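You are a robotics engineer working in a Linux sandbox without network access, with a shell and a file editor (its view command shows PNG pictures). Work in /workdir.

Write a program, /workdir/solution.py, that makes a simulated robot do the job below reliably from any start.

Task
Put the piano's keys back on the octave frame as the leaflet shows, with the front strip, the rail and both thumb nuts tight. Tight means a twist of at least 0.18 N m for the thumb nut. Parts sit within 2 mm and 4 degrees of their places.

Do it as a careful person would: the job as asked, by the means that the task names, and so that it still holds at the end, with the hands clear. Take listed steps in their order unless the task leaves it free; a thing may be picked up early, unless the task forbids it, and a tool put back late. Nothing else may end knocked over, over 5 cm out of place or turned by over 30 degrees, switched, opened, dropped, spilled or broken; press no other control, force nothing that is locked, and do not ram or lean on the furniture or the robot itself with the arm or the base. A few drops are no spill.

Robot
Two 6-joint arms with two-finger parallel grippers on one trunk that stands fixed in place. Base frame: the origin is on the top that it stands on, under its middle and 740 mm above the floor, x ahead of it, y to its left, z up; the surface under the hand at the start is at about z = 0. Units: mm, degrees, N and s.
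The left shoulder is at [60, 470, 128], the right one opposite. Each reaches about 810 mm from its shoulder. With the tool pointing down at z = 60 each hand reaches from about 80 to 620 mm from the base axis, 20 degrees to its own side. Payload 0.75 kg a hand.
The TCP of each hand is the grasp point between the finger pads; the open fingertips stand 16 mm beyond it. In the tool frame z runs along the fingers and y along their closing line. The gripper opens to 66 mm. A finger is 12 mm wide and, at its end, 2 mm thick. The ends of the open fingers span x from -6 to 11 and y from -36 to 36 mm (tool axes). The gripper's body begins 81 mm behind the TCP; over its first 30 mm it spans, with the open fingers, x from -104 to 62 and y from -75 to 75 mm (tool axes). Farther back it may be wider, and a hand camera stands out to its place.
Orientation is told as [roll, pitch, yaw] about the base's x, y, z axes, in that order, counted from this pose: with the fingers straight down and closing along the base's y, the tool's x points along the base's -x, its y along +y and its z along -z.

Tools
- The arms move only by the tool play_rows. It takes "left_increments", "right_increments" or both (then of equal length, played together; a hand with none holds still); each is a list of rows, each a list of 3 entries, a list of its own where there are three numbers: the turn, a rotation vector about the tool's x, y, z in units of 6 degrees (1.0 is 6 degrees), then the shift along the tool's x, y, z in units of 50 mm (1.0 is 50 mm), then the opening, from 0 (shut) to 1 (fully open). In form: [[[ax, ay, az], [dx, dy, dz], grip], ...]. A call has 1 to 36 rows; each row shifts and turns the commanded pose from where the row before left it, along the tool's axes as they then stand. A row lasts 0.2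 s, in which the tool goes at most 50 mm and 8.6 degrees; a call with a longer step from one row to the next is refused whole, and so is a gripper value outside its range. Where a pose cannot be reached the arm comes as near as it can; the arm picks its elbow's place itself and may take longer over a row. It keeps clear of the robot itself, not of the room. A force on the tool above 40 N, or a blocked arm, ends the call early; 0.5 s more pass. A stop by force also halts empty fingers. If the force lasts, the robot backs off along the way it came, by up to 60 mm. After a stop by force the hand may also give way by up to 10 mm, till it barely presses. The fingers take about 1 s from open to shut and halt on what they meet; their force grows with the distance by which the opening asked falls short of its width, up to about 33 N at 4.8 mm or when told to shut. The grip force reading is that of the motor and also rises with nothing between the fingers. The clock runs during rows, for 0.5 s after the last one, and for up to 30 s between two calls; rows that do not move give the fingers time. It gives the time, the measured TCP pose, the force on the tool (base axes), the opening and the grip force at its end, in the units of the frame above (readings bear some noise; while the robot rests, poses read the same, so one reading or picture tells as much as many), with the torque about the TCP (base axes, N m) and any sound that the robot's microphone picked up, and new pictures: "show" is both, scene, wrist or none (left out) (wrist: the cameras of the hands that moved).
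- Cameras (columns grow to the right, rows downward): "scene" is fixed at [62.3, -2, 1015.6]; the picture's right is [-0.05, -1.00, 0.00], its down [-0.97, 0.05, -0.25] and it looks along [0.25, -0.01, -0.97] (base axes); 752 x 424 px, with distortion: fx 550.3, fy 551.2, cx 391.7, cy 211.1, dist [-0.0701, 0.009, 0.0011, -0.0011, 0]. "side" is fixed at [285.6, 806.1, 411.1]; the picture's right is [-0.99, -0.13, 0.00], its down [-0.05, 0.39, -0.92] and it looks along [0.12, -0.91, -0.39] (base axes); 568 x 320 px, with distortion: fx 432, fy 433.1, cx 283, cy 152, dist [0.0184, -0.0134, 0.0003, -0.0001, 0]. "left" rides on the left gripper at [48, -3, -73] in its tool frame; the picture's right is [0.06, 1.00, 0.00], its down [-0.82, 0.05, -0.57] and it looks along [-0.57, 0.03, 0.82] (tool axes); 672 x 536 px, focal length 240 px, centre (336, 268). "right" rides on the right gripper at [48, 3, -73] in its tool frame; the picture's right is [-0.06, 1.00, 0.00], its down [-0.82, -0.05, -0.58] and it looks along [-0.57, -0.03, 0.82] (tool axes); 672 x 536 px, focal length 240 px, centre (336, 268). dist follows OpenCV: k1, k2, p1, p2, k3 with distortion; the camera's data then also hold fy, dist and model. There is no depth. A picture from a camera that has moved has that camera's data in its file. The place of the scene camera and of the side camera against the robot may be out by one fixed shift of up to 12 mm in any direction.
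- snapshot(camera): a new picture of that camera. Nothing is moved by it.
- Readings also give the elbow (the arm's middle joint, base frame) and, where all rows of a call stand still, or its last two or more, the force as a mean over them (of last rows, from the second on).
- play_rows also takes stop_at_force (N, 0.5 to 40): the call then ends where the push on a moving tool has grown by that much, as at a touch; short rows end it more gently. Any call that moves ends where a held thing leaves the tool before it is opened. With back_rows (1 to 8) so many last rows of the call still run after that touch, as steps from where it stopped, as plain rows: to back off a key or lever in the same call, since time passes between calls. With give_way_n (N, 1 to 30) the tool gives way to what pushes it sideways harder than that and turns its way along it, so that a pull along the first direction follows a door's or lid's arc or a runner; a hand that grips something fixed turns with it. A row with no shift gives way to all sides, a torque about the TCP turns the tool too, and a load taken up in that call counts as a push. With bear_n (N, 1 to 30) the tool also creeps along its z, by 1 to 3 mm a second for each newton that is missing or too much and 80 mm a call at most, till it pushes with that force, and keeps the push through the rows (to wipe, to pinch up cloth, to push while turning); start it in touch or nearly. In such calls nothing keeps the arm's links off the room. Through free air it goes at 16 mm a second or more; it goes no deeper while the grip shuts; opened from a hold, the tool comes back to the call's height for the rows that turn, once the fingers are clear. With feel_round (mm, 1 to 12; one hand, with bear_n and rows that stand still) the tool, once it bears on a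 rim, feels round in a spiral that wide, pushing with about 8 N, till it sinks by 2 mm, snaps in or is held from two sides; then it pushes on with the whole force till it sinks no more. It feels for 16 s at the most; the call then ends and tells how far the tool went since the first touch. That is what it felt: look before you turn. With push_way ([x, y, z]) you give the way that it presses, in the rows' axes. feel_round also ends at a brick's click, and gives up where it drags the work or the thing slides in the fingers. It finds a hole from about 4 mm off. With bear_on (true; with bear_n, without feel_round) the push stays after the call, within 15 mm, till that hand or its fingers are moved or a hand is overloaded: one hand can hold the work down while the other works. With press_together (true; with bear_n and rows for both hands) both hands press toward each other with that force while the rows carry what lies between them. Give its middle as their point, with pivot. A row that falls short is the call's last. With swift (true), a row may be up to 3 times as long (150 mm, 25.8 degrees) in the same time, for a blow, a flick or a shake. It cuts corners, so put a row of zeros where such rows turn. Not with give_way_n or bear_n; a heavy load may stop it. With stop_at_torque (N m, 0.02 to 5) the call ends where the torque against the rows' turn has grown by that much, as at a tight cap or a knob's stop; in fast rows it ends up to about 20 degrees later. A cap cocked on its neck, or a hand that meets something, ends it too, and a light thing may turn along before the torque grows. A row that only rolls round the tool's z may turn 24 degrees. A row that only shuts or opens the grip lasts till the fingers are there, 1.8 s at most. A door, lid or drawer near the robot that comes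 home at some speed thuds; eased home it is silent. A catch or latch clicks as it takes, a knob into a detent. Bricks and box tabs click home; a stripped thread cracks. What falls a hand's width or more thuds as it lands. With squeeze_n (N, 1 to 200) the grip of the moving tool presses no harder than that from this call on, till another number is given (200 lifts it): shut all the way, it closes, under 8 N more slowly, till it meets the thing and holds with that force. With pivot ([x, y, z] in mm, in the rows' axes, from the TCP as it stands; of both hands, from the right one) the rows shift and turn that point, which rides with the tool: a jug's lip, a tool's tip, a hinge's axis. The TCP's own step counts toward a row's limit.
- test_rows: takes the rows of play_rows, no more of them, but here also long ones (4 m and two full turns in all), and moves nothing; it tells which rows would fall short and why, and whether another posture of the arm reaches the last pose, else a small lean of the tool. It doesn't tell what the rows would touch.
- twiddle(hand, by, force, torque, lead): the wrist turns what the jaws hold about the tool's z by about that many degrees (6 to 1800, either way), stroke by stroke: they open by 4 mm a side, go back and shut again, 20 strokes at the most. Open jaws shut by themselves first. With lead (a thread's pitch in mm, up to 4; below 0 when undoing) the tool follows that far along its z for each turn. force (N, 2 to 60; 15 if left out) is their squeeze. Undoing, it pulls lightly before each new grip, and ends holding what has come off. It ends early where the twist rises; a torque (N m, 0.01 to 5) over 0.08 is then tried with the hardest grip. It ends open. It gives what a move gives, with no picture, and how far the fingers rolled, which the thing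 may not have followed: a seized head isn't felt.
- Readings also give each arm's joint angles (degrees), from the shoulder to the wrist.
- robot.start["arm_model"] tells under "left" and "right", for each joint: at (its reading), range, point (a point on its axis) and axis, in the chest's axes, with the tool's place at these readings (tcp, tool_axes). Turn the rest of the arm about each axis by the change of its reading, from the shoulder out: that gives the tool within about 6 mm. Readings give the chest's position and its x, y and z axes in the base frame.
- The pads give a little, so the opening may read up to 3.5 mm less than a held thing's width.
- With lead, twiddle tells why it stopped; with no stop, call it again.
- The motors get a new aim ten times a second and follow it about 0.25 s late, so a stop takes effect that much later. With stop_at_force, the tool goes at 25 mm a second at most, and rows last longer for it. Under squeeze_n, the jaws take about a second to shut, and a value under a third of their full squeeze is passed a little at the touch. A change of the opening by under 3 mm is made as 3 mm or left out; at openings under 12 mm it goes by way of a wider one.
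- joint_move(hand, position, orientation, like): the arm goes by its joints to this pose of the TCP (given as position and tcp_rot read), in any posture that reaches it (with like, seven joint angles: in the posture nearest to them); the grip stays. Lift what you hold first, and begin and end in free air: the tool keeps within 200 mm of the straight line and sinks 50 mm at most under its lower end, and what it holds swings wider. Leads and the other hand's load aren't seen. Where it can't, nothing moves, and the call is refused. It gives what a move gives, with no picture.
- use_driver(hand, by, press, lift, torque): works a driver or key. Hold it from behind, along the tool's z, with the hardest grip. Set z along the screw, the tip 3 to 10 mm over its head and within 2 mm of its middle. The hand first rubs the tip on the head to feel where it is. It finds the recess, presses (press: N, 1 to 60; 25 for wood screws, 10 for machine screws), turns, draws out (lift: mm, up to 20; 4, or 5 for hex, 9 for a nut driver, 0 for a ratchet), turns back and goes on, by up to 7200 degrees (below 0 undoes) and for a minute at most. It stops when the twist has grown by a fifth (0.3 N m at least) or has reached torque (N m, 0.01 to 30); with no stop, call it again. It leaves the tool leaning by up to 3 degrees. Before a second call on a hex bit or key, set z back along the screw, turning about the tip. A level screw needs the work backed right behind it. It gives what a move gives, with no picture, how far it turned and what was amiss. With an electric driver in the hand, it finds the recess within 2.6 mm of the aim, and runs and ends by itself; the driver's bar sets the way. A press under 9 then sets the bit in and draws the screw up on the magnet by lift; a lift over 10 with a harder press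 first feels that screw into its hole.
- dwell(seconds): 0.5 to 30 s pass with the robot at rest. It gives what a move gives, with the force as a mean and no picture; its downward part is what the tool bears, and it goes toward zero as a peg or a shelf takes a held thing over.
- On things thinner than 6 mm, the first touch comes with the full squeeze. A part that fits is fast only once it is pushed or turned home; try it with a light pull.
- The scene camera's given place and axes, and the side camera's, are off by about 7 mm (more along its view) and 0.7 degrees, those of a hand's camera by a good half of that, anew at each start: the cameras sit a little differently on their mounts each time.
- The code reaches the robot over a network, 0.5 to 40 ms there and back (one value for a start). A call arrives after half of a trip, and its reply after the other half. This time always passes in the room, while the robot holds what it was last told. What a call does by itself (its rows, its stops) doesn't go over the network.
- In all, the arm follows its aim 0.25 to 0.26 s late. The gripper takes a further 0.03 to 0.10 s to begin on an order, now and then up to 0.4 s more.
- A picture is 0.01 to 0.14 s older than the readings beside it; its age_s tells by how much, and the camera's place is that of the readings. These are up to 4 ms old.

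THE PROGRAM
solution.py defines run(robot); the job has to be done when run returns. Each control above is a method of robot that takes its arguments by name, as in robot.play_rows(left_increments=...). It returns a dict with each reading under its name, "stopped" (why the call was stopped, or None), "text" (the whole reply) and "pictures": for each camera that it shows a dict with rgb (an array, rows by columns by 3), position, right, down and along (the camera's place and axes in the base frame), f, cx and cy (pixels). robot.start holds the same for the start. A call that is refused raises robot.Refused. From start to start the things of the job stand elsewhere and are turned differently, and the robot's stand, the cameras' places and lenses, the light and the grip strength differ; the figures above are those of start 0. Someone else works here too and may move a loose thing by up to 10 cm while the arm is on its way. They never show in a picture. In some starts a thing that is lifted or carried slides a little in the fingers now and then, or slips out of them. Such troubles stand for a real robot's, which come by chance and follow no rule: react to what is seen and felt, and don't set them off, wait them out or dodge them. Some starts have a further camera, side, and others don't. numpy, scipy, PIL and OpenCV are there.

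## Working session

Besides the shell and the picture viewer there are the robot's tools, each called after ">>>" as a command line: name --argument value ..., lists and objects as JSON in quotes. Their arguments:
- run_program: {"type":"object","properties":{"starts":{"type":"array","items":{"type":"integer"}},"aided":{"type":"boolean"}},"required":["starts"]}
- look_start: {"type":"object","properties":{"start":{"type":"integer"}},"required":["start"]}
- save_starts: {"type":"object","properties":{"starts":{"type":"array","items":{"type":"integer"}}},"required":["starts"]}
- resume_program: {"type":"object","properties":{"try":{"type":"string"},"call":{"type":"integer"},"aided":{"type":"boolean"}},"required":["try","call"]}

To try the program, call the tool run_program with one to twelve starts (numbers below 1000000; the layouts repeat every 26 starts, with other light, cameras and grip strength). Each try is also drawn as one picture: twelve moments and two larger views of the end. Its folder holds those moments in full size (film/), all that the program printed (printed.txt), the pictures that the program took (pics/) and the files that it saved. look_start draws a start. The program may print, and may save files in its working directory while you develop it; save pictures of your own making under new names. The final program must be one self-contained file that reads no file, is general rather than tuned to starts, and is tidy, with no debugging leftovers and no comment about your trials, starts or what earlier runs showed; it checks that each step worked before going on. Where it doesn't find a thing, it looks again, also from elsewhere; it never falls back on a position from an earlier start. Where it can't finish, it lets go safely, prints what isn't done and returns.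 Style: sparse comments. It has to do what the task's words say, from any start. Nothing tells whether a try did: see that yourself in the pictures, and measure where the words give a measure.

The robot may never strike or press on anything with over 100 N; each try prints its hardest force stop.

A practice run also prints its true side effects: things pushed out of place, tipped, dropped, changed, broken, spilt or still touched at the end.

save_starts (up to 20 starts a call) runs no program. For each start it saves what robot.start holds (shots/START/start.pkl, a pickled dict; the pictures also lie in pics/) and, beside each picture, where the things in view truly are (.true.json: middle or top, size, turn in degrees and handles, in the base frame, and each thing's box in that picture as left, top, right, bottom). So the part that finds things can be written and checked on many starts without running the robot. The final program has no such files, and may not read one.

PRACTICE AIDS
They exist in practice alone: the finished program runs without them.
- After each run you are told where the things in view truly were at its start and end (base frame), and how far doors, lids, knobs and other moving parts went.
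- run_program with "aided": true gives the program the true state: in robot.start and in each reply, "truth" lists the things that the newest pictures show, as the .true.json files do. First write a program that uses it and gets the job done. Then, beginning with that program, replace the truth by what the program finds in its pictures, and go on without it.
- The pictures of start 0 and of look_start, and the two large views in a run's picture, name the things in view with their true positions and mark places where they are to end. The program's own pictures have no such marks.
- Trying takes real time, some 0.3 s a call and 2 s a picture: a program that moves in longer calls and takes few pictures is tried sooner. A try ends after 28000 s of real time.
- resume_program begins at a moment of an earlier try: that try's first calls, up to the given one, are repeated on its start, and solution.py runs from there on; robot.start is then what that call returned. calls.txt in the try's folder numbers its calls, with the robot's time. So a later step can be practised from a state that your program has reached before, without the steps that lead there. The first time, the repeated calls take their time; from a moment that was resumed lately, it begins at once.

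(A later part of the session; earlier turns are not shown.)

View /workdir/runs/004_start0/film.png

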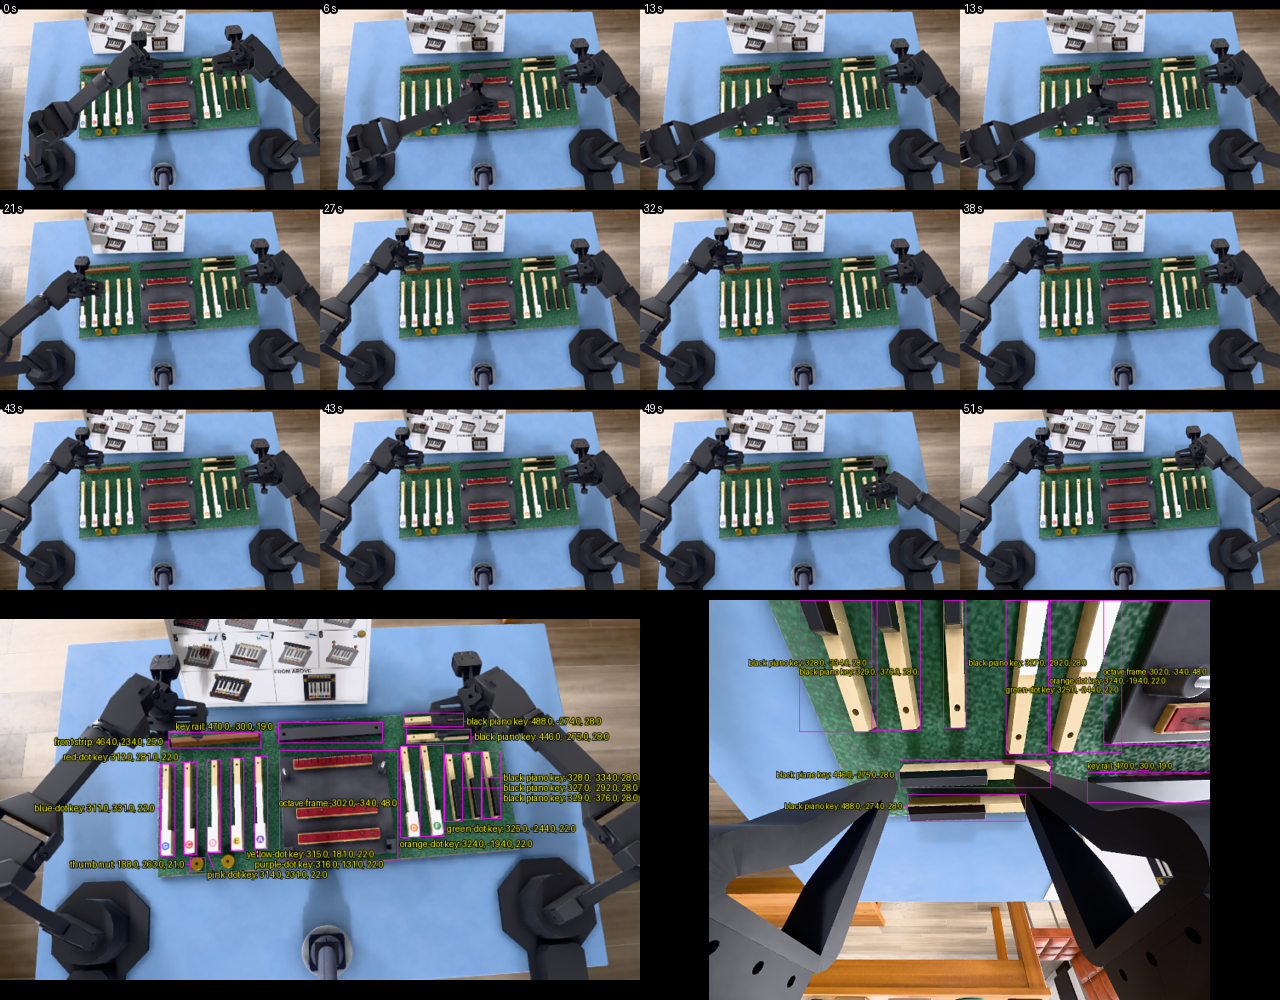

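```bash
cd /workdir; cat > tmp/mm.py <<'E'
import sys,cv2,numpy as np
# usage: mm.py out scale cols files...
out,sc,cols=sys.argv[1],float(sys.argv[2]),int(sys.argv[3])
ims=[]
for f in sys.argv[4:]:
    im=cv2.imread(f); im=cv2.resize(im,None,fx=sc,fy=sc,interpolation=cv2.INTER_CUBIC if sc>1 else cv2.INTER_AREA)
    cv2.putText(im,f.split('/')[-1][:-4],(5,im.shape[0]-8),0,.6,(0,255,255),2); ims.append(im)
H=max(i.shape[0] for i in ims);W=max(i.shape[1] for i in ims)
ims=[cv2.copyMakeBorder(i,0,H-i.shape[0],0,W-i.shape[1],0) for i in ims]
while len(ims)%cols: ims.append(np.zeros_like(ims[0]))
cv2.imwrite(out,np.vstack([np.hstack(ims[i:i+cols]) for i in range(0,len(ims),cols)]),[1,92])
E
P=runs/004_start0/pics; python3 tmp/mm.py tmp/a.jpg 1 3 $P/006_left.png $P/009_left.png $P/011_left.png $P/013_left.png $P/020_left.png $P/022_left.png $P/025_left.png $P/027_left.png $P/060_right.png
```

```text
(no output)
```

View /workdir/tmp/a.jpg

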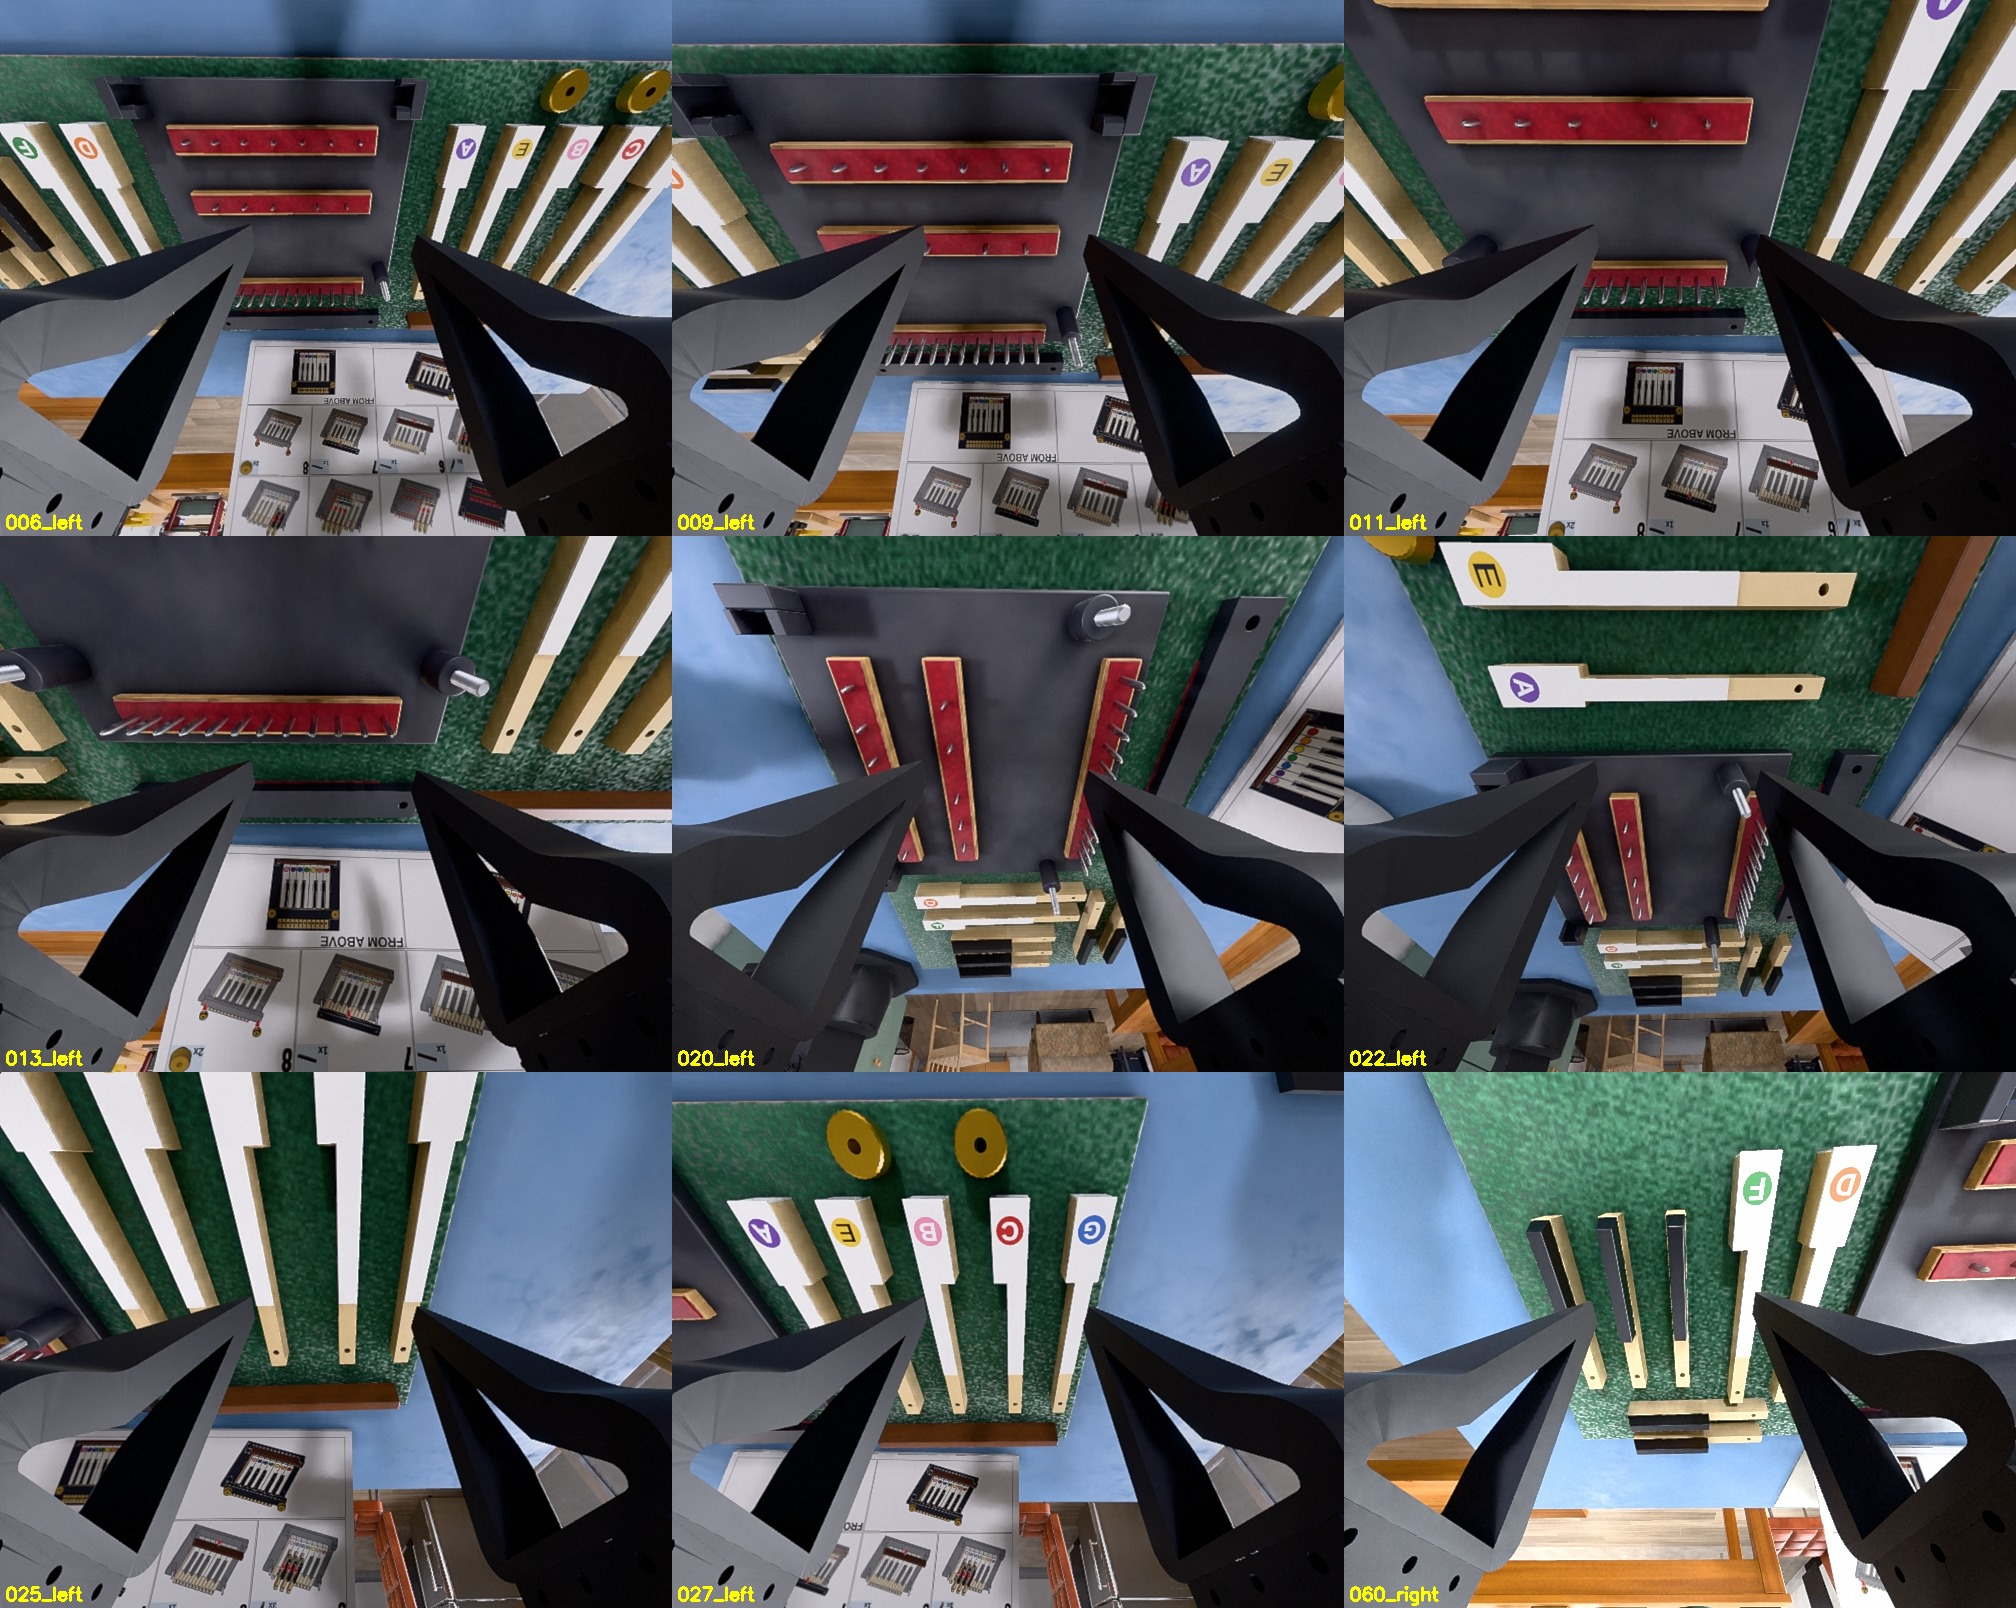

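```bash
cd /workdir; cat > ex.py <<'E'
import numpy as np, pickle, os, time
from scipy.spatial.transform import Rotation as Rot
R0=np.diag([-1.,1,-1])
def rpy(r): return Rot.from_euler('xyz',r,degrees=True).as_matrix()@R0
def to_rpy(R): return Rot.from_matrix(R@R0).as_euler('xyz',degrees=True)
LOG=[]
KNOWN=('t:','left_','right_','chest','left joints allow','right joints allow')
def extra(o): return [l for l in o['text'].split('\n') if not l.startswith(KNOWN)]
class Arm:
    def __init__(s,robot,side):
        s.r=robot;s.side=side;s.last=robot.start
        s.p=np.array(robot.start[side+'_position']);s.R=rpy(robot.start[side+'_tcp_rot']);s.g=1.0
    def go(s,p,R=None,step=25,still=1,quiet=False,**kw):
        p=np.array(p,float)
        if R is None: R=s.R
        rv=Rot.from_matrix(s.R.T@R).as_rotvec()
        n=max(1,int(np.ceil(max(np.linalg.norm(p-s.p)/step,np.degrees(np.linalg.norm(rv))/7))))
        rows=[];Rc=s.R.copy();dR=Rot.from_rotvec(rv/n).as_matrix()
        for i in range(n):
            rows.append([list(np.degrees(rv/n)/6),list(Rc.T@(p-s.p)/n/50),s.g]);Rc=Rc@dR
        rows+=[[[0,0,0],[0,0,0],s.g]]*still
        for i in range(0,len(rows),36):
            o=s.r.play_rows(**{s.side+'_increments':rows[i:i+36]},**kw)
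        s.p=p;s.R=R;s.last=o
        LOG.append(('go',s.side,p,R,{k:v for k,v in o.items() if k!='pictures'}))
        if not quiet or extra(o): print(s.side,'cmd',p.round(1),to_rpy(R).round(1),'got',o[s.side+'_position'],o[s.side+'_tcp_rot'],'F',o[s.side+'_force'],o[s.side+'_finger_gap'],o['stopped'],o['t'],extra(o),[k for k in o if not k.startswith(KNOWN) and k not in('t','text','stopped','pictures','truth')])
        return o
    def grip(s,g,**kw):
        s.g=g; return s.go(s.p,s.R,still=2,**kw)
    def snap(s,tag):
        o=s.r.snapshot(camera=s.side); LOG.append(('snap',s.side,tag,o)); return o
E
cat > solution.py <<'E'
import sys; sys.path.insert(0,'/workdir')
from ex import *
def run(robot):
    L=Arm(robot,'left');R=Arm(robot,'right')
    R.go([300,-330,230],rpy([0,0,0]))
    o=L.go([300,-34,230],rpy([0,0,0]));print(o['text'])
    L.go([300,200,230],rpy([0,0,0]))
    o=R.go([300,50,230],rpy([0,0,0]));print(o['text'])
    R.go([300,-330,230],rpy([0,0,0]))
    print(robot.test_rows(left_increments=[[[0,0,0],[0,-1,0],1]]*8)['text'])
    pickle.dump(LOG,open('log.pkl','wb'))
E
```

```text
(no output)
```

>>> run_program --starts '[0]'

```text
start 0: the program ran to its end; ended at 13 s after 6 calls; force stops 0; side effects: none; picture: runs/005_start0/film.png
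truly, at the start (base frame, mm): octave frame middle [302.0, -34.0, 48.0], turned -89.0 degrees; red-dot key middle [312.0, 281.0, 22.0], turned -89.0 degrees; black piano key middle [327.0, -292.0, 28.0], turned -89.0 degrees; orange-dot key middle [324.0, -194.0, 22.0], turned -89.0 degrees; black piano key middle [328.0, -334.0, 28.0], turned -89.0 degrees; yellow-dot key middle [315.0, 181.0, 22.0], turned -89.0 degrees; green-dot key middle [325.0, -244.0, 22.0], turned -89.0 degrees; black piano key middle [329.0, -376.0, 28.0], turned -89.0 degrees; blue-dot key middle [311.0, 331.0, 22.0], turned -89.0 degrees; black piano key middle [446.0, -275.0, 28.0], turned 1.0 degrees; purple-dot key middle [316.0, 131.0, 22.0], turned -89.0 degrees; black piano key middle [488.0, -274.0, 28.0], turned 1.0 degrees; pink-dot key middle [314.0, 231.0, 22.0], turned -89.0 degrees; front strip middle [464.0, 234.0, 25.0], turned -89.0 degrees; key rail middle [470.0, -30.0, 19.0], turned -89.0 degrees; thumb nut middle [188.0, 263.0, 21.0], turned -89.0 degrees
truly, at the end (base frame, mm): octave frame middle [302.0, -34.0, 48.0], turned -89.0 degrees; red-dot key middle [312.0, 281.0, 22.0], turned -89.0 degrees; black piano key middle [327.0, -292.0, 28.0], turned -89.0 degrees; orange-dot key middle [324.0, -194.0, 22.0], turned -89.0 degrees; black piano key middle [328.0, -334.0, 28.0], turned -89.0 degrees; yellow-dot key middle [315.0, 181.0, 22.0], turned -89.0 degrees; green-dot key middle [325.0, -244.0, 22.0], turned -89.0 degrees; black piano key middle [329.0, -376.0, 28.0], turned -89.0 degrees; blue-dot key middle [311.0, 331.0, 22.0], turned -89.0 degrees; black piano key middle [446.0, -275.0, 28.0], turned 1.0 degrees; purple-dot key middle [316.0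, 131.0, 22.0], turned -89.0 degrees; black piano key middle [488.0, -274.0, 28.0], turned 1.0 degrees; pink-dot key middle [314.0, 231.0, 22.0], turned -89.0 degrees; front strip middle [464.0, 234.0, 25.0], turned -89.0 degrees; key rail middle [470.0, -30.0, 19.0], turned -89.0 degrees; thumb nut middle [188.0, 263.0, 21.0], turned -89.0 degrees
y 11.0 mm and 0.0 degrees)'] ['left hand out of reach, approached as far as the arm can']
t: 2.7
left_position: [322.8, 17.5, 229.7]
left_tcp_rot: [0.5, 0.2, -0.4]
left_force: [-3.2, 5.1, -1.2]
left_torque: [-0.08, -0.03, -0.09]
left_finger_gap: 66.0
left_gripper_force: 0.1
left_joint angles: [59.9, 46.9, 0.0, 15.3, 0.0, 118.4, 59.4]
left_elbow: [189.9, 245.0, 289.1]
left hand out of reach, approached as far as the arm can: row 3 (row 3: the arm is stretched; short by 11.0 mm and 0.0 degrees)
right_position: [301.2, -328.6, 228.6]
right_tcp_rot: [0.0, 0.3, -0.1]
right_force: [3.9, 3.3, 2.7]
right_torque: [-0.07, 0.03, -0.06]
right_finger_gap: 66.0
right_gripper_force: 0.0
right_joint angles: [30.3, -14.8, 0.0, 105.8, 0.2, 89.4, 30.3]
right_elbow: [43.0, -480.1, 433.0]
left joints allow a turn about the tool's z of: [230.0, -110.0]
chest position: [0.0, -0.1, 128.1]
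chest axes: [[1.0, 0.0, 0.0], [0.0, 1.0, 0.0], [0.0, 0.0, 1.0]]
left cmd [300. 200. 230.] [0. 0. 0.] got [322.9, 249.8, 226.4] [0.4, 0.7, -0.3] F [4.6, -5.2, 2.6] 66.0 None 5.5 [] []
right cmd [300.  50. 230.] [0. 0. 0.] got [302.2, -5.3, 229.2] [-0.5, 0.0, 0.1] F [-2.1, -5.0, 0.0] 66.0 None 9.0 ['right hand out of reach, approached as far as the arm can: row 14 (row 14: the arm is stretched; short by 8.0 mm and 0.0 degrees)'] ['right hand out of reach, approached as far as the arm can']
t: 9.0
left_position: [322.7, 250.2, 226.4]
left_tcp_rot: [0.3, 0.7, -0.3]
left_force: [3.3, -3.4, 1.1]
left_torque: [0.06, 0.05, 0.08]
left_finger_gap: 66.0
left_gripper_force: 0.1
left_joint angles: [39.8, -2.7, 0.0, 93.6, 0.2, 89.9, 39.5]
left_elbow: [95.0, 441.0, 431.1]
right_position: [302.2, -5.3, 229.2]
right_tcp_rot: [-0.5, 0.0, 0.1]
right_force: [-2.1, -5.0, 0.0]
right_torque: [0.05, 0.01, 0.07]
right_finger_gap: 66.0
right_gripper_force: 0.1
right_joint angles: [62.5, 47.3, 0.0, 14.6, -0.2, 118.6, 62.3]
right_elbow: [180.0, -238.9, 287.9]
right hand out of reach, approached as far as the arm can: row 14 (row 14: the arm is stretched; short by 8.0 mm and 0.0 degrees)
right joints allow a turn about the tool's z of: [110.0, -230.0]
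chest position: [0.0, -0.1, 128.1]
chest axes: [[1.0, 0.0, 0.0], [0.0, 1.0, 0.0], [0.0, 0.0, 1.0]]
right cmd [ 300. -330.  230.] [0. 0. 0.] got [301.5, -385.3, 228.6] [0.2, 0.1, 0.0] F [3.8, 1.4, 1.6] 66.0 None 13.0 [] []
left hand would fall short: row 5, 6, 7, 8 (row 5: the arm is stretched; short by 12.0 mm and 0.0 degrees; no clear posture reaches the last pose from here)
```

```bash
cd /workdir; cat > tmp/arms.py <<'E'
import json,glob,pickle,numpy as np
np.set_printoptions(precision=1,suppress=True,linewidth=200)
for s in range(26):
    d=pickle.load(open(f'shots/{s}/start.pkl','rb'))
    fr=[t for t in json.load(open(f'shots/{s}/pics/000_scene.true.json'))['things'] if t['name']=='octave frame'][0]
    m=d['arm_model']; C=np.array(d['chest axes']); c=np.array(d['chest position'])
    a=np.radians(fr['yaw']+90); R=np.array([[np.cos(a),np.sin(a)],[-np.sin(a),np.cos(a)]])
    o=[]
    for h in('left','right'):
        sh=c+C.T@np.array(m[h]['point'][1]); P=np.array(m[h]['point'])
        o.append(f"{h} sh {sh} in frame {R@(sh[:2]-fr['centre'][:2])} start {np.array(d[h+'_position'])}")
    print(s,*o, np.linalg.norm(P[3]-P[1]).round(1),np.linalg.norm(P[5]-P[3]).round(1),np.linalg.norm(np.array(m[h]['tcp'])-P[5]).round(1))
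E
python3 tmp/arms.py
```

```text
0 left sh [ 60.  469.9 128.1] in frame [-233.2  508. ] start [346.9  63.  224.4] right sh [  60.  -470.1  128.1] in frame [-249.6 -431.8] start [ 337.5 -246.   248.7] 305.9 300.1 199.7
1 left sh [ 60.1 469.9 128.3] in frame [-267.7  486.5] start [340.2  93.8 224.9] right sh [  59.9 -470.1  128.3] in frame [-218.7 -452.2] start [ 309.6 -168.9  226.2] 305.9 300.1 199.7
2 left sh [ 60.  469.9 127.9] in frame [-251.5  485.6] start [343.7  77.9 225. ] right sh [  59.8 -470.1  127.9] in frame [-235.3 -454.3] start [ 296.2 -193.6  283.5] 305.9 300.0 199.7
3 left sh [ 60.2 469.9 127.8] in frame [-258.5  440.4] start [330.2 125.1 226.2] right sh [  60.  -470.1  127.8] in frame [-242.3 -499.4] start [ 330.6 -119.7  225.1] 305.9 299.9 199.8
4 left sh [ 60.1 469.8 128. ] in frame [-253.1  455.2] start [326.4 134.  225.4] right sh [  59.9 -470.2  128. ] in frame [-204.1 -483.6] start [ 324.  -137.9  226. ] 305.9 300.0 199.7
5 left sh [ 60.  470.1 127.8] in frame [-271.3  453.3] start [318.4 153.  226. ] right sh [  59.8 -469.9  127.8] in frame [-205.9 -484.5] start [ 306.1 -176.5  267.5] 305.9 300.1 199.7
6 left sh [ 60.1 470.2 127.9] in frame [-270.1  461.4] start [337.6 101.1 225.1] right sh [  59.9 -469.8  127.9] in frame [-188.4 -475. ] start [ 318.  -152.   256.2] 305.9 300.0 199.7
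7 left sh [ 59.9 470.1 128. ] in frame [-253.2  434.4] start [317.2 155.1 226. ] right sh [  59.7 -469.9  128. ] in frame [-204.2 -504.3] start [338.9 -93.2 225. ] 305.9 300.0 199.8
8 left sh [ 60.2 469.9 128.1] in frame [-257.2  493.2] start [347.   64.8 224.5] right sh [  60.  -470.1  128.1] in frame [-224.6 -446.2] start [ 292.2 -199.6  308.2] 305.9 300.0 199.7
9 left sh [ 59.9 470.  128.2] in frame [-266.3  474.7] start [336.9 105.1 225.3] right sh [  59.7 -470.   128.2] in frame [-217.3 -464. ] start [ 319.9 -146.5  225.7] 305.9 300.0 199.7
10 left sh [ 60.1 470.1 128. ] in frame [-253.4  366.3] start [372.7 326.9 280.1] right sh [  59.9 -469.9  128. ] in frame [-204.4 -572.4] start [284.7 -35.8 245.6] 305.9 300.0 199.8
11 left sh [ 60.2 470.  127.9] in frame [-219.2  497.9] start [340.5  90.  224.9] right sh [  60.  -470.   127.9] in frame [-235.7 -442. ] start [ 292.9 -198.5  311.6] 305.9 300.0 199.7
12 left sh [ 60.2 470.  128.1] in frame [-254.1  462.4] start [329.7 125.3 225.2] right sh [  60.2 -470.   128.1] in frame [-221.3 -477. ] start [ 268.9 -105.   278.1] 305.8 300.1 199.7
13 left sh [ 60.1 470.  127.9] in frame [-251.4  422. ] start [364.1 205.8 226. ] right sh [  60.1 -470.   127.9] in frame [-153.1 -512.8] start [276.9 -76.7 265.1] 305.9 300.0 199.8
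14 left sh [ 60.2 470.  128.1] in frame [-272.5  473.1] start [327.  133.  225.5] right sh [  60.  -470.   128.1] in frame [-207.1 -464.6] start [ 323.5 -139.7  225.6] 305.9 300.0 199.7
15 left sh [ 60.1 470.2 127.9] in frame [-232.   454.3] start [326.3 135.8 225.7] right sh [  59.9 -469.8  127.9] in frame [-248.6 -485.5] start [ 315.8 -157.2  225.8] 305.9 300.1 199.7
16 left sh [ 60.  469.9 128.1] in frame [-254.1  391.2] start [288.9 205.8 304.8] right sh [  59.8 -470.1  128.1] in frame [-172.3 -545.2] start [343.1 -75.1 224.3] 305.9 300.0 199.8
17 left sh [ 60.2 469.9 128.1] in frame [-218.2  492.8] start [325.4 137.1 225.6] right sh [  60.  -470.1  128.1] in frame [-234.8 -447.1] start [ 304.4 -180.   289.7] 305.9 300.0 199.7
18 left sh [ 60.3 469.9 127.8] in frame [-264.1  478.7] start [340.3  91.5 225.6] right sh [  60.1 -470.1  127.8] in frame [-215.1 -460. ] start [ 381.9 -251.3  227. ] 305.9 300.0 199.7
19 left sh [ 60.  470.1 128. ] in frame [-252.7  370.4] start [276.5 221.7 300.7] right sh [  59.8 -469.9  128. ] in frame [-203.7 -568.4] start [347.9 -47.3 224.3] 305.8 300.1 199.7
20 left sh [ 60.  469.9 128. ] in frame [-245.2  465.7] start [324.7 138.5 225.7] right sh [  59.8 -470.1  128. ] in frame [-229.  -474.2] start [ 363.6 -203.3  226.3] 305.9 299.9 199.7
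21 left sh [ 59.9 470.1 127.9] in frame [-232.8  499.5] start [279.9  70.6 271.3] right sh [  59.7 -469.9  127.9] in frame [-265.8 -439.9] start [ 320.1 -148.1  268.2] 305.9 300.0 199.7
22 left sh [ 60.  469.9 128.1] in frame [-216.3  481.7] start [325.6 137.6 266.6] right sh [  59.8 -470.1  128.1] in frame [-249.3 -457.7] start [ 315.1 -158.1  226.5] 305.9 300.1 199.7
23 left sh [ 59.9 469.8 127.9] in frame [-251.5  477.5] start [322.  145.2 226.1] right sh [  59.7 -470.2  127.9] in frame [-235.3 -462.4] start [ 297.1 -190.   253.4] 305.9 300.0 199.7
24 left sh [ 60.1 470.  128.2] in frame [-245.2  462.7] start [318.3 154.  226.1] right sh [  59.9 -470.   128.2] in frame [-212.6 -476.7] start [ 317.3 -153.5  225.9] 305.9 300.0 199.7
25 left sh [ 60.1 469.7 128.1] in frame [-247.7  449.3] start [330.6 124.7 225.7] right sh [  59.9 -470.3  128.1] in frame [-215.1 -490.1] start [ 322.9 -142.6  257.1] 305.9 300.0 199.7
```

```bash
cd /workdir; cat > solution.py <<'E'
import sys; sys.path.insert(0,'/workdir')
from ex import *
def run(robot):
    L=Arm(robot,'left');R=Arm(robot,'right')
    L.go([300,231,150],rpy([0,0,0]))
    D=rpy([0,0,0])
    for p,r in [([260,-34,190],[0,0,0]),([230,-60,110],[0,0,0]),([330,-60,110],[0,0,0]),([330,-100,130],[0,20,0]),([240,-100,130],[0,25,0]),([300,-120,110],[20,0,0]),
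        ([330,-80,120],[0,0,90]),([230,-90,100],[0,0,90]),([230,-60,110],[0,0,150]),([330,-60,120],[0,0,170]),([400,-90,120],[0,0,170]),([330,-60,120],[0,0,0]),
        ([300,-220,110],[0,0,90]),([320,-300,100],[0,0,90]),([440,-250,90],[0,0,0]),([440,-130,100],[0,0,0])]:
        R.go(p,rpy(r));R.snap('f')
    R.go([300,-250,200],D)
    L.g=0.7
    L.go([316,131,90],D);L.snap('pre')
    L.go([316,131,42],D,step=10);L.snap('pre')
    L.grip(0);L.snap('g')
    L.go([316,131,120],D,step=15);L.snap('g')
    L.go([300,100,250],D)
    L.go([300,60,250],rpy([-90,0,0]))
    R.go([300,-150,250],rpy([90,0,0]))
    for p,r in [([330,-50,250],[90,0,0]),([270,-10,250],[90,0,0]),([420,-10,250],[90,0,0]),([420,-10,275],[90,0,0])]:
        R.go(p,rpy(r));R.snap('u')
    R.go([300,-150,250],rpy([90,0,0]))
    R.go([300,-250,200],D)
    R.g=0.6
    R.go([315,-292,100],D);R.snap('pre')
    R.go([315,-292,52],D,step=10);R.snap('pre')
    R.grip(0);R.snap('g')
    R.go([315,-292,150],D,step=15);R.snap('g')
    L.go([300,150,250],rpy([-90,0,0]));L.go([300,131,200],D)
    L.go([316,131,60],D);L.go([316,131,42],D,step=10);L.grip(0.7);L.go([316,131,200],D);L.g=1
    L.go([300,150,250],rpy([-90,0,0]))
    R.go([300,-100,250],rpy([90,0,0]));R.go([300,-60,250],rpy([90,0,0]))
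    for p,r in [([330,50,250],[-90,0,0]),([290,25,250],[-90,0,0]),([400,25,250],[-90,0,0]),([290,25,275],[-90,0,0])]:
        L.go(p,rpy(r));L.snap('u')
    pickle.dump(LOG,open('log.pkl','wb'))
E
```

```text
(no output)
```

>>> run_program --starts '[0]' --aided true

```text
start 0: the program ran to its end; ended at 99 s after 80 calls; force stops 0; side effects: key sharp1 is still touched; picture: runs/006_start0/film.png
truly, at the start (base frame, mm): octave frame middle [302.0, -34.0, 48.0], turned -89.0 degrees; red-dot key middle [312.0, 281.0, 22.0], turned -89.0 degrees; black piano key middle [327.0, -292.0, 28.0], turned -89.0 degrees; orange-dot key middle [324.0, -194.0, 22.0], turned -89.0 degrees; black piano key middle [328.0, -334.0, 28.0], turned -89.0 degrees; yellow-dot key middle [315.0, 181.0, 22.0], turned -89.0 degrees; green-dot key middle [325.0, -244.0, 22.0], turned -89.0 degrees; black piano key middle [329.0, -376.0, 28.0], turned -89.0 degrees; blue-dot key middle [311.0, 331.0, 22.0], turned -89.0 degrees; black piano key middle [446.0, -275.0, 28.0], turned 1.0 degrees; purple-dot key middle [316.0, 131.0, 22.0], turned -89.0 degrees; black piano key middle [488.0, -274.0, 28.0], turned 1.0 degrees; pink-dot key middle [314.0, 231.0, 22.0], turned -89.0 degrees; front strip middle [464.0, 234.0, 25.0], turned -89.0 degrees; key rail middle [470.0, -30.0, 19.0], turned -89.0 degrees; thumb nut middle [188.0, 263.0, 21.0], turned -89.0 degrees
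truly, at the end (base frame, mm): octave frame middle [302.0, -34.0, 48.0], turned -89.0 degrees; red-dot key middle [312.0, 281.0, 22.0], turned -89.0 degrees; black piano key middle [312.0, -36.0, 246.0], turned -33.0 degrees; orange-dot key middle [324.0, -194.0, 22.0], turned -89.0 degrees; black piano key middle [328.0, -334.0, 28.0], turned -89.0 degrees; yellow-dot key middle [315.0, 181.0, 22.0], turned -89.0 degrees; green-dot key middle [325.0, -244.0, 22.0], turned -89.0 degrees; black piano key middle [329.0, -376.0, 28.0], turned -89.0 degrees; blue-dot key middle [311.0, 331.0, 22.0], turned -89.0 degrees; black piano key middle [446.0, -275.0, 28.0], turned 1.0 degrees; purple-dot key middle [295.0, 125.0, 22.0], turned 176.0 degrees; black piano key middle [488.0, -274.0, 28.0], turned 1.0 degrees; pink-dot key middle [314.0, 231.0, 22.0], turned -89.0 degrees; front strip middle [464.0, 234.0, 25.0], turned -89.0 degrees; key rail middle [470.0, -30.0, 19.0], turned -89.0 degrees; thumb nut middle [188.0, 263.0, 21.0], turned -89.0 degrees
292.  100.] [0. 0. 0.] got [316.9, -288.1, 102.3] [0.4, -0.7, 0.3] F [-0.7, 0.6, 3.0] 40.0 None 70.0 [] []
right cmd [ 315. -292.   52.] [0. 0. 0.] got [317.7, -287.4, 54.0] [0.5, -0.7, 0.4] F [0.3, 0.3, 2.0] 40.0 None 71.8 [] []
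right cmd [ 315. -292.   52.] [0. 0. 0.] got [316.9, -287.7, 52.4] [0.2, -0.4, 0.4] F [0.8, 0.4, 5.9] 9.6 None 73.3 [] []
right cmd [ 315. -292.  150.] [0. 0. 0.] got [314.8, -290.0, 141.2] [-0.6, 0.9, 0.4] F [-0.2, -0.2, -5.0] 9.6 None 75.5 [] []
left cmd [300. 150. 250.] [-90.   0.   0.] got [297.4, 116.3, 333.0] [-16.1, 0.3, -0.3] F [-3.1, 3.9, -4.4] 0.0 None 77.0 [] []
left cmd [300. 131. 200.] [0. 0. 0.] got [299.6, 129.4, 326.8] [7.5, 0.0, 0.7] F [-6.0, 8.4, -7.1] 0.0 None 78.4 ['left hand out of reach, approached as far as the arm can: row 4 (row 4: joint 5 at its end (1 is at the shoulder); short by 1.0 mm and 4.0 degrees)'] ['left hand out of reach, approached as far as the arm can']
left cmd [316. 131.  60.] [0. 0. 0.] got [315.8, 143.3, 181.4] [8.1, 0.4, 0.3] F [4.3, -7.0, 0.8] 0.0 None 80.3 [] []
left cmd [316. 131.  42.] [0. 0. 0.] got [315.2, 145.8, 165.5] [8.0, 0.4, 0.2] F [4.5, -7.3, 0.8] 0.0 None 81.4 [] []
left cmd [316. 131.  42.] [0. 0. 0.] got [315.3, 145.9, 164.7] [8.0, 0.3, 0.1] F [4.1, -6.6, 0.9] 46.8 None 83.2 [] []
left cmd [316. 131. 200.] [0. 0. 0.] got [316.6, 131.4, 320.9] [7.5, -0.1, 0.7] F [-4.3, 7.8, -6.4] 46.8 None 85.1 ['left hand out of reach, approached as far as the arm can: row 7 (row 7: joint 5 at its end (1 is at the shoulder); short by 6.0 mm and 0.0 degrees)'] ['left hand out of reach, approached as far as the arm can']
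left cmd [300. 150. 250.] [-90.   0.   0.] got [299.6, 141.6, 370.7] [-82.1, 0.1, 0.1] F [3.9, -3.5, 2.5] 65.8 None 88.4 [] []
right cmd [ 300. -100.  250.] [90.  0.  0.] got [301.8, -97.8, 251.3] [90.0, -0.3, 0.3] F [1.0, 0.0, 1.9] 9.6 None 91.8 [] []
right cmd [300. -60. 250.] [90.  0.  0.] got [299.8, -60.3, 244.5] [89.5, 0.4, 0.3] F [-5.0, -5.8, 0.1] 9.6 None 92.9 [] []
left cmd [330.  50. 250.] [-90.   0.   0.] got [330.1, 46.5, 357.6] [-82.1, 0.0, 0.3] F [-4.1, 3.6, -1.8] 65.8 None 94.6 [] []
left cmd [290.  25. 250.] [-90.   0.   0.] got [292.0, 17.6, 352.7] [-81.8, 0.2, 0.1] F [5.3, -4.3, 0.9] 65.8 None 95.8 [] []
left cmd [400.  25. 250.] [-90.   0.   0.] got [397.2, 18.8, 356.2] [-82.3, -0.1, 0.0] F [-7.0, 3.6, -2.4] 65.8 None 97.5 [] []
left cmd [290.  25. 275.] [-90.   0.   0.] got [293.8, 12.4, 375.6] [-82.0, -0.2, 0.1] F [4.6, -5.1, 0.6] 65.8 None 99.3 [] []
```

```bash
cd /workdir; sed -n 14,36p runs/006_start0/printed.txt | cut -c1-330; ls runs/006_start0/pics/*.png | sed 's/.*\///' | tr '\n' ' '
```

```text
right cmd [ 300. -220.  110.] [ 0.  0. 90.] got [300.2, -218.4, 108.4] [0.0, 0.5, 89.7] F [4.1, 4.7, -1.4] 66.0 None 33.4 [] []
right cmd [ 320. -300.  100.] [ 0.  0. 90.] got [319.7, -297.8, 98.1] [-0.1, 0.2, 90.0] F [5.1, 4.6, -0.4] 66.0 None 34.9 [] []
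right cmd [ 440. -250.   90.] [0. 0. 0.] got [437.2, -249.9, 89.2] [0.0, 0.1, 0.5] F [-5.6, -3.4, -1.2] 66.0 None 38.3 [] []
right cmd [ 440. -130.  100.] [0. 0. 0.] got [439.4, -130.9, 99.0] [0.0, 0.1, 0.4] F [-7.4, -7.0, -1.7] 66.0 None 40.0 [] []
right cmd [ 300. -250.  200.] [0. 0. 0.] got [303.1, -247.5, 197.5] [0.1, -0.1, 0.2] F [4.8, 3.4, 1.4] 66.0 None 42.6 [] []
left cmd [316. 131.  90.] [0. 0. 0.] got [315.2, 135.3, 91.8] [0.0, 0.1, 0.0] F [-3.0, 4.9, 0.0] 46.0 None 44.3 [] []
left cmd [316. 131.  42.] [0. 0. 0.] got [318.7, 130.3, 48.2] [-0.7, -0.4, 0.1] F [0.2, -0.5, 2.9] 46.0 None 46.1 [] []
left cmd [316. 131.  42.] [0. 0. 0.] got [318.5, 130.7, 47.0] [-0.7, -0.5, 0.1] F [0.4, -0.4, 2.7] 11.2 None 47.9 [] []
left cmd [316. 131. 120.] [0. 0. 0.] got [315.3, 134.2, 111.9] [0.8, 0.7, 0.1] F [0.9, 0.4, -3.2] 11.2 None 49.8 [] []
left cmd [300. 100. 250.] [0. 0. 0.] got [299.7, 102.9, 252.3] [-0.1, -0.1, 0.1] F [-3.5, 7.0, -3.9] 11.2 None 51.8 [] []
left cmd [300.  60. 250.] [-90.   0.   0.] got [299.3, 91.4, 246.9] [-16.4, 0.1, 0.3] F [-0.4, 0.5, -0.9] 0.0 stopped in row 3 (left hand): the held thing left the tool; the commanded pose is now the measured one 53.2 ['heard: thud', 'stopped in row 3 (left hand): the held thing left the tool; the commanded pose is now the measu
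right cmd [ 300. -150.  250.] [90.  0.  0.] got [302.6, -148.8, 250.6] [89.8, -0.5, 0.1] F [0.0, -1.3, 2.6] 66.0 None 56.5 [] []
right cmd [330. -50. 250.] [90.  0.  0.] got [331.1, -51.1, 244.9] [89.3, -0.3, 0.2] F [-4.8, -4.5, -0.4] 66.0 None 58.3 [] []
right cmd [270. -10. 250.] [90.  0.  0.] got [274.1, -5.7, 242.4] [89.0, 0.2, 0.2] F [5.1, 6.1, -0.6] 66.0 None 59.6 [] []
right cmd [420. -10. 250.] [90.  0.  0.] got [419.7, -8.0, 245.6] [89.3, 0.0, 0.1] F [-6.2, -4.2, -0.4] 66.0 None 61.6 [] []
right cmd [420. -10. 275.] [90.  0.  0.] got [421.9, -6.2, 255.5] [88.6, 1.2, 0.3] F [-0.5, -0.8, -4.4] 66.0 None 62.6 [] []
right cmd [ 300. -150.  250.] [90.  0.  0.] got [303.5, -147.1, 246.6] [89.6, 0.4, 0.3] F [4.8, 3.5, -1.4] 66.0 None 64.9 [] []
right cmd [ 300. -250.  200.] [0. 0. 0.] got [300.4, -251.4, 197.6] [0.0, -0.1, 0.3] F [-3.4, -4.3, -2.5] 66.0 None 68.3 [] []
right cmd [ 315. -292.  100.] [0. 0. 0.] got [316.9, -288.1, 102.3] [0.4, -0.7, 0.3] F [-0.7, 0.6, 3.0] 40.0 None 70.0 [] []
right cmd [ 315. -292.   52.] [0. 0. 0.] got [317.7, -287.4, 54.0] [0.5, -0.7, 0.4] F [0.3, 0.3, 2.0] 40.0 None 71.8 [] []
right cmd [ 315. -292.   52.] [0. 0. 0.] got [316.9, -287.7, 52.4] [0.2, -0.4, 0.4] F [0.8, 0.4, 5.9] 9.6 None 73.3 [] []
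right cmd [ 315. -292.  150.] [0. 0. 0.] got [314.8, -290.0, 141.2] [-0.6, 0.9, 0.4] F [-0.2, -0.2, -5.0] 9.6 None 75.5 [] []
left cmd [300. 150. 250.] [-90.   0.   0.] got [297.4, 116.3, 333.0] [-16.1, 0.3, -0.3] F [-3.1, 3.9, -4.4] 0.0 None 77.0 [] []
000_left.png 000_right.png 000_scene.png 000_side.png 004_right.png 006_right.png 008_right.png 010_right.png 013_right.png 015_right.png 018_right.png 020_right.png 022_right.png 025_right.png 027_right.png 030_right.png 032_right.png 034_right.png 037_right.png 039_right.png 043_left.png 045_left.png 047_left.png 050_left.png 056_right.png 058_right.png 061_right.png 063_right.png 068_right.png 070_right.png 073_right.png 075_right.png 089_left.png 091_left.png 094_left.png 096_left.png 
```

```bash
cd /workdir; P=runs/006_start0/pics; python3 tmp/mm.py tmp/a.jpg 0.8 3 $P/045_left.png $P/047_left.png $P/050_left.png $P/070_right.png $P/073_right.png $P/075_right.png
```

```text
(no output)
```

View /workdir/tmp/a.jpg

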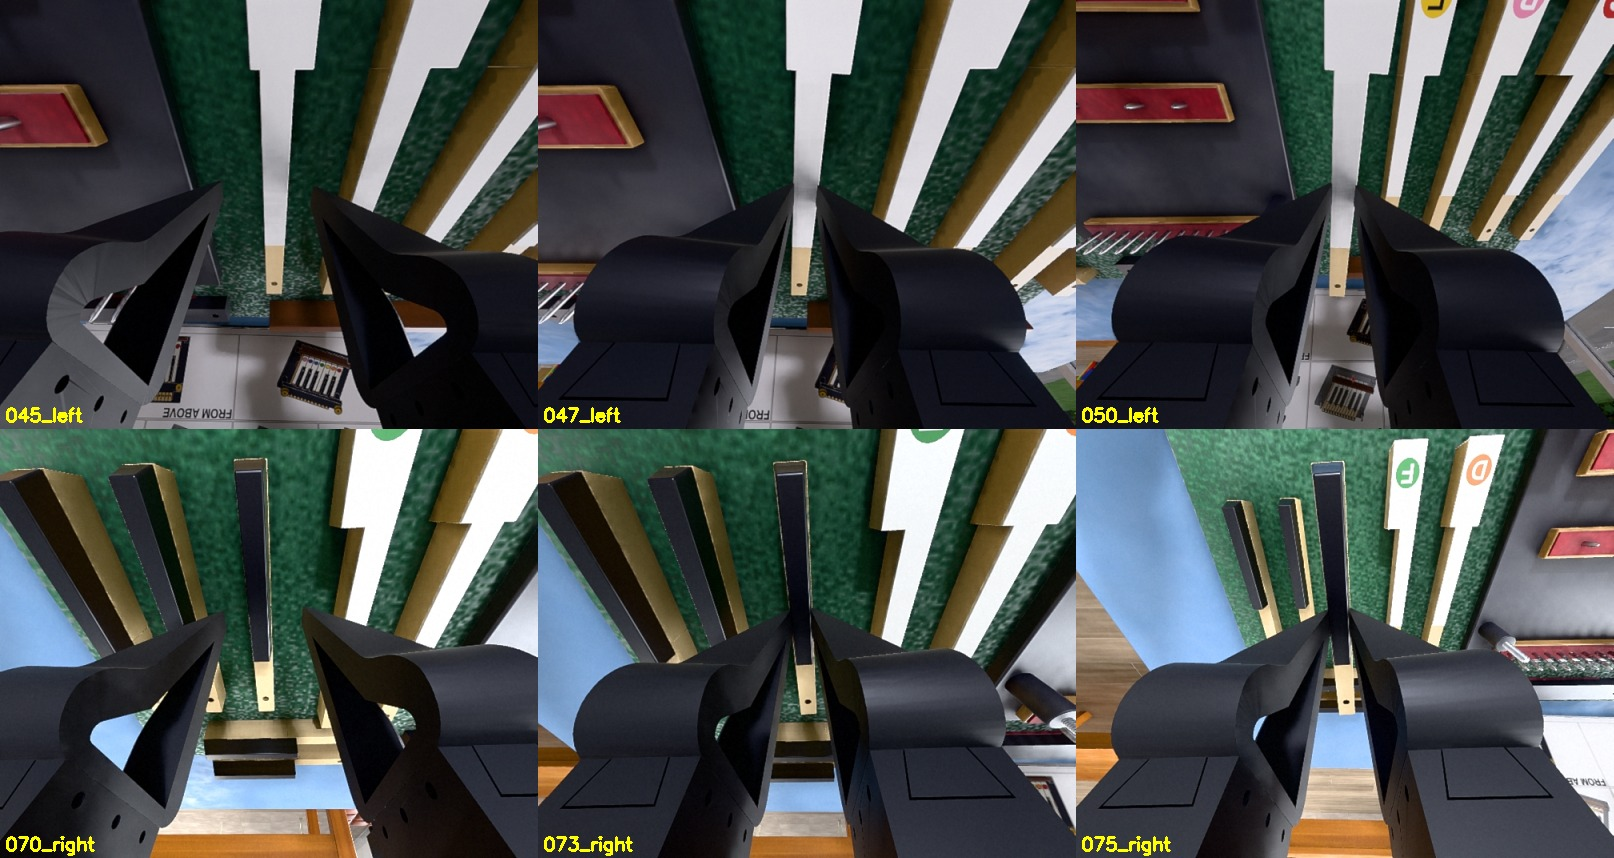

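```bash
cd /workdir; python3 - <<'E'
s=open('ex.py').read()
s=s.replace("        s.p=p;s.R=R;s.last=o\n","        s.p=p;s.R=R;s.last=o\n        if o['stopped'] or 'out of reach' in o['text']: s.p=np.array(o[s.side+'_position']);s.R=rpy(o[s.side+'_tcp_rot'])\n")
open('ex.py','w').write(s)
E
cat > solution.py <<'E'
import sys; sys.path.insert(0,'/workdir')
from ex import *
def run(robot):
    L=Arm(robot,'left');R=Arm(robot,'right')
    D=rpy([0,0,0])
    R.go([300,-250,200],D)
    L.g=0.7
    L.go([316,131,90],D)
    L.go([316,131,33],D,step=10)
    L.grip(0)
    L.go([316,131,120],D,step=15)
    L.go([300,100,250],D)
    L.go([300,60,250],rpy([-90,0,0]))
    R.go([300,-150,250],rpy([90,0,0]))
    for p,r in [([330,-50,250],[90,0,0]),([270,-10,250],[90,0,0]),([290,-10,280],[90,0,0]),([420,-10,250],[90,0,0]),([420,-10,285],[90,0,0])]:
        R.go(p,rpy(r));R.snap('u')
    R.go([300,-150,250],rpy([90,0,0]))
    R.go([300,-250,200],D)
    R.g=0.6
    R.go([315,-292,100],D)
    R.go([315,-292,45],D,step=10)
    R.grip(0)
    R.go([315,-292,150],D,step=15)
    L.go([300,150,250],rpy([-90,0,0]));L.go([300,131,200],D)
    L.go([316,131,60],D);L.go([316,131,33],D,step=10);L.grip(0.7);L.go([316,131,200],D);L.g=1
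    L.go([300,150,250],rpy([-90,0,0]))
    R.go([300,-100,250],rpy([90,0,0]));R.go([300,-60,250],rpy([90,0,0]))
    for p,r in [([330,50,250],[-90,0,0]),([290,15,250],[-90,0,0]),([400,15,250],[-90,0,0]),([290,15,280],[-90,0,0])]:
        L.go(p,rpy(r));L.snap('u')
    L.go([300,150,250],rpy([-90,0,0]));L.go([300,200,200],D)
    R.go([300,-200,250],rpy([90,0,0]));R.go([315,-292,150],D);R.go([315,-292,45],D,step=10);R.grip(.6);R.go([315,-292,150],D)
    R.g=1
    R.go([460,-100,130],rpy([0,0,90]));R.snap('r')
    R.go([470,-70,70],rpy([20,0,0])@rpy([0,0,90])@R0@R0 if False else Rot.from_euler('x',20,degrees=True).as_matrix()@rpy([0,0,90]));R.snap('r')
    R.go([470,-60,27],step=10);R.grip(0);R.snap('r')
    R.go([450,-80,150]);R.snap('r')
    R.go([320,-80,250],rpy([0,0,0]))
    R.go([300,-60,250],rpy([90,0,0]))
    L.go([300,150,250],rpy([-90,0,0]))
    for p,r in [([330,70,250],[-90,0,0]),([230,50,250],[-90,0,0]),([420,70,250],[-90,0,0])]:
        L.go(p,rpy(r));L.snap('u')
    pickle.dump(LOG,open('log.pkl','wb'))
E
```

```text
(no output)
```

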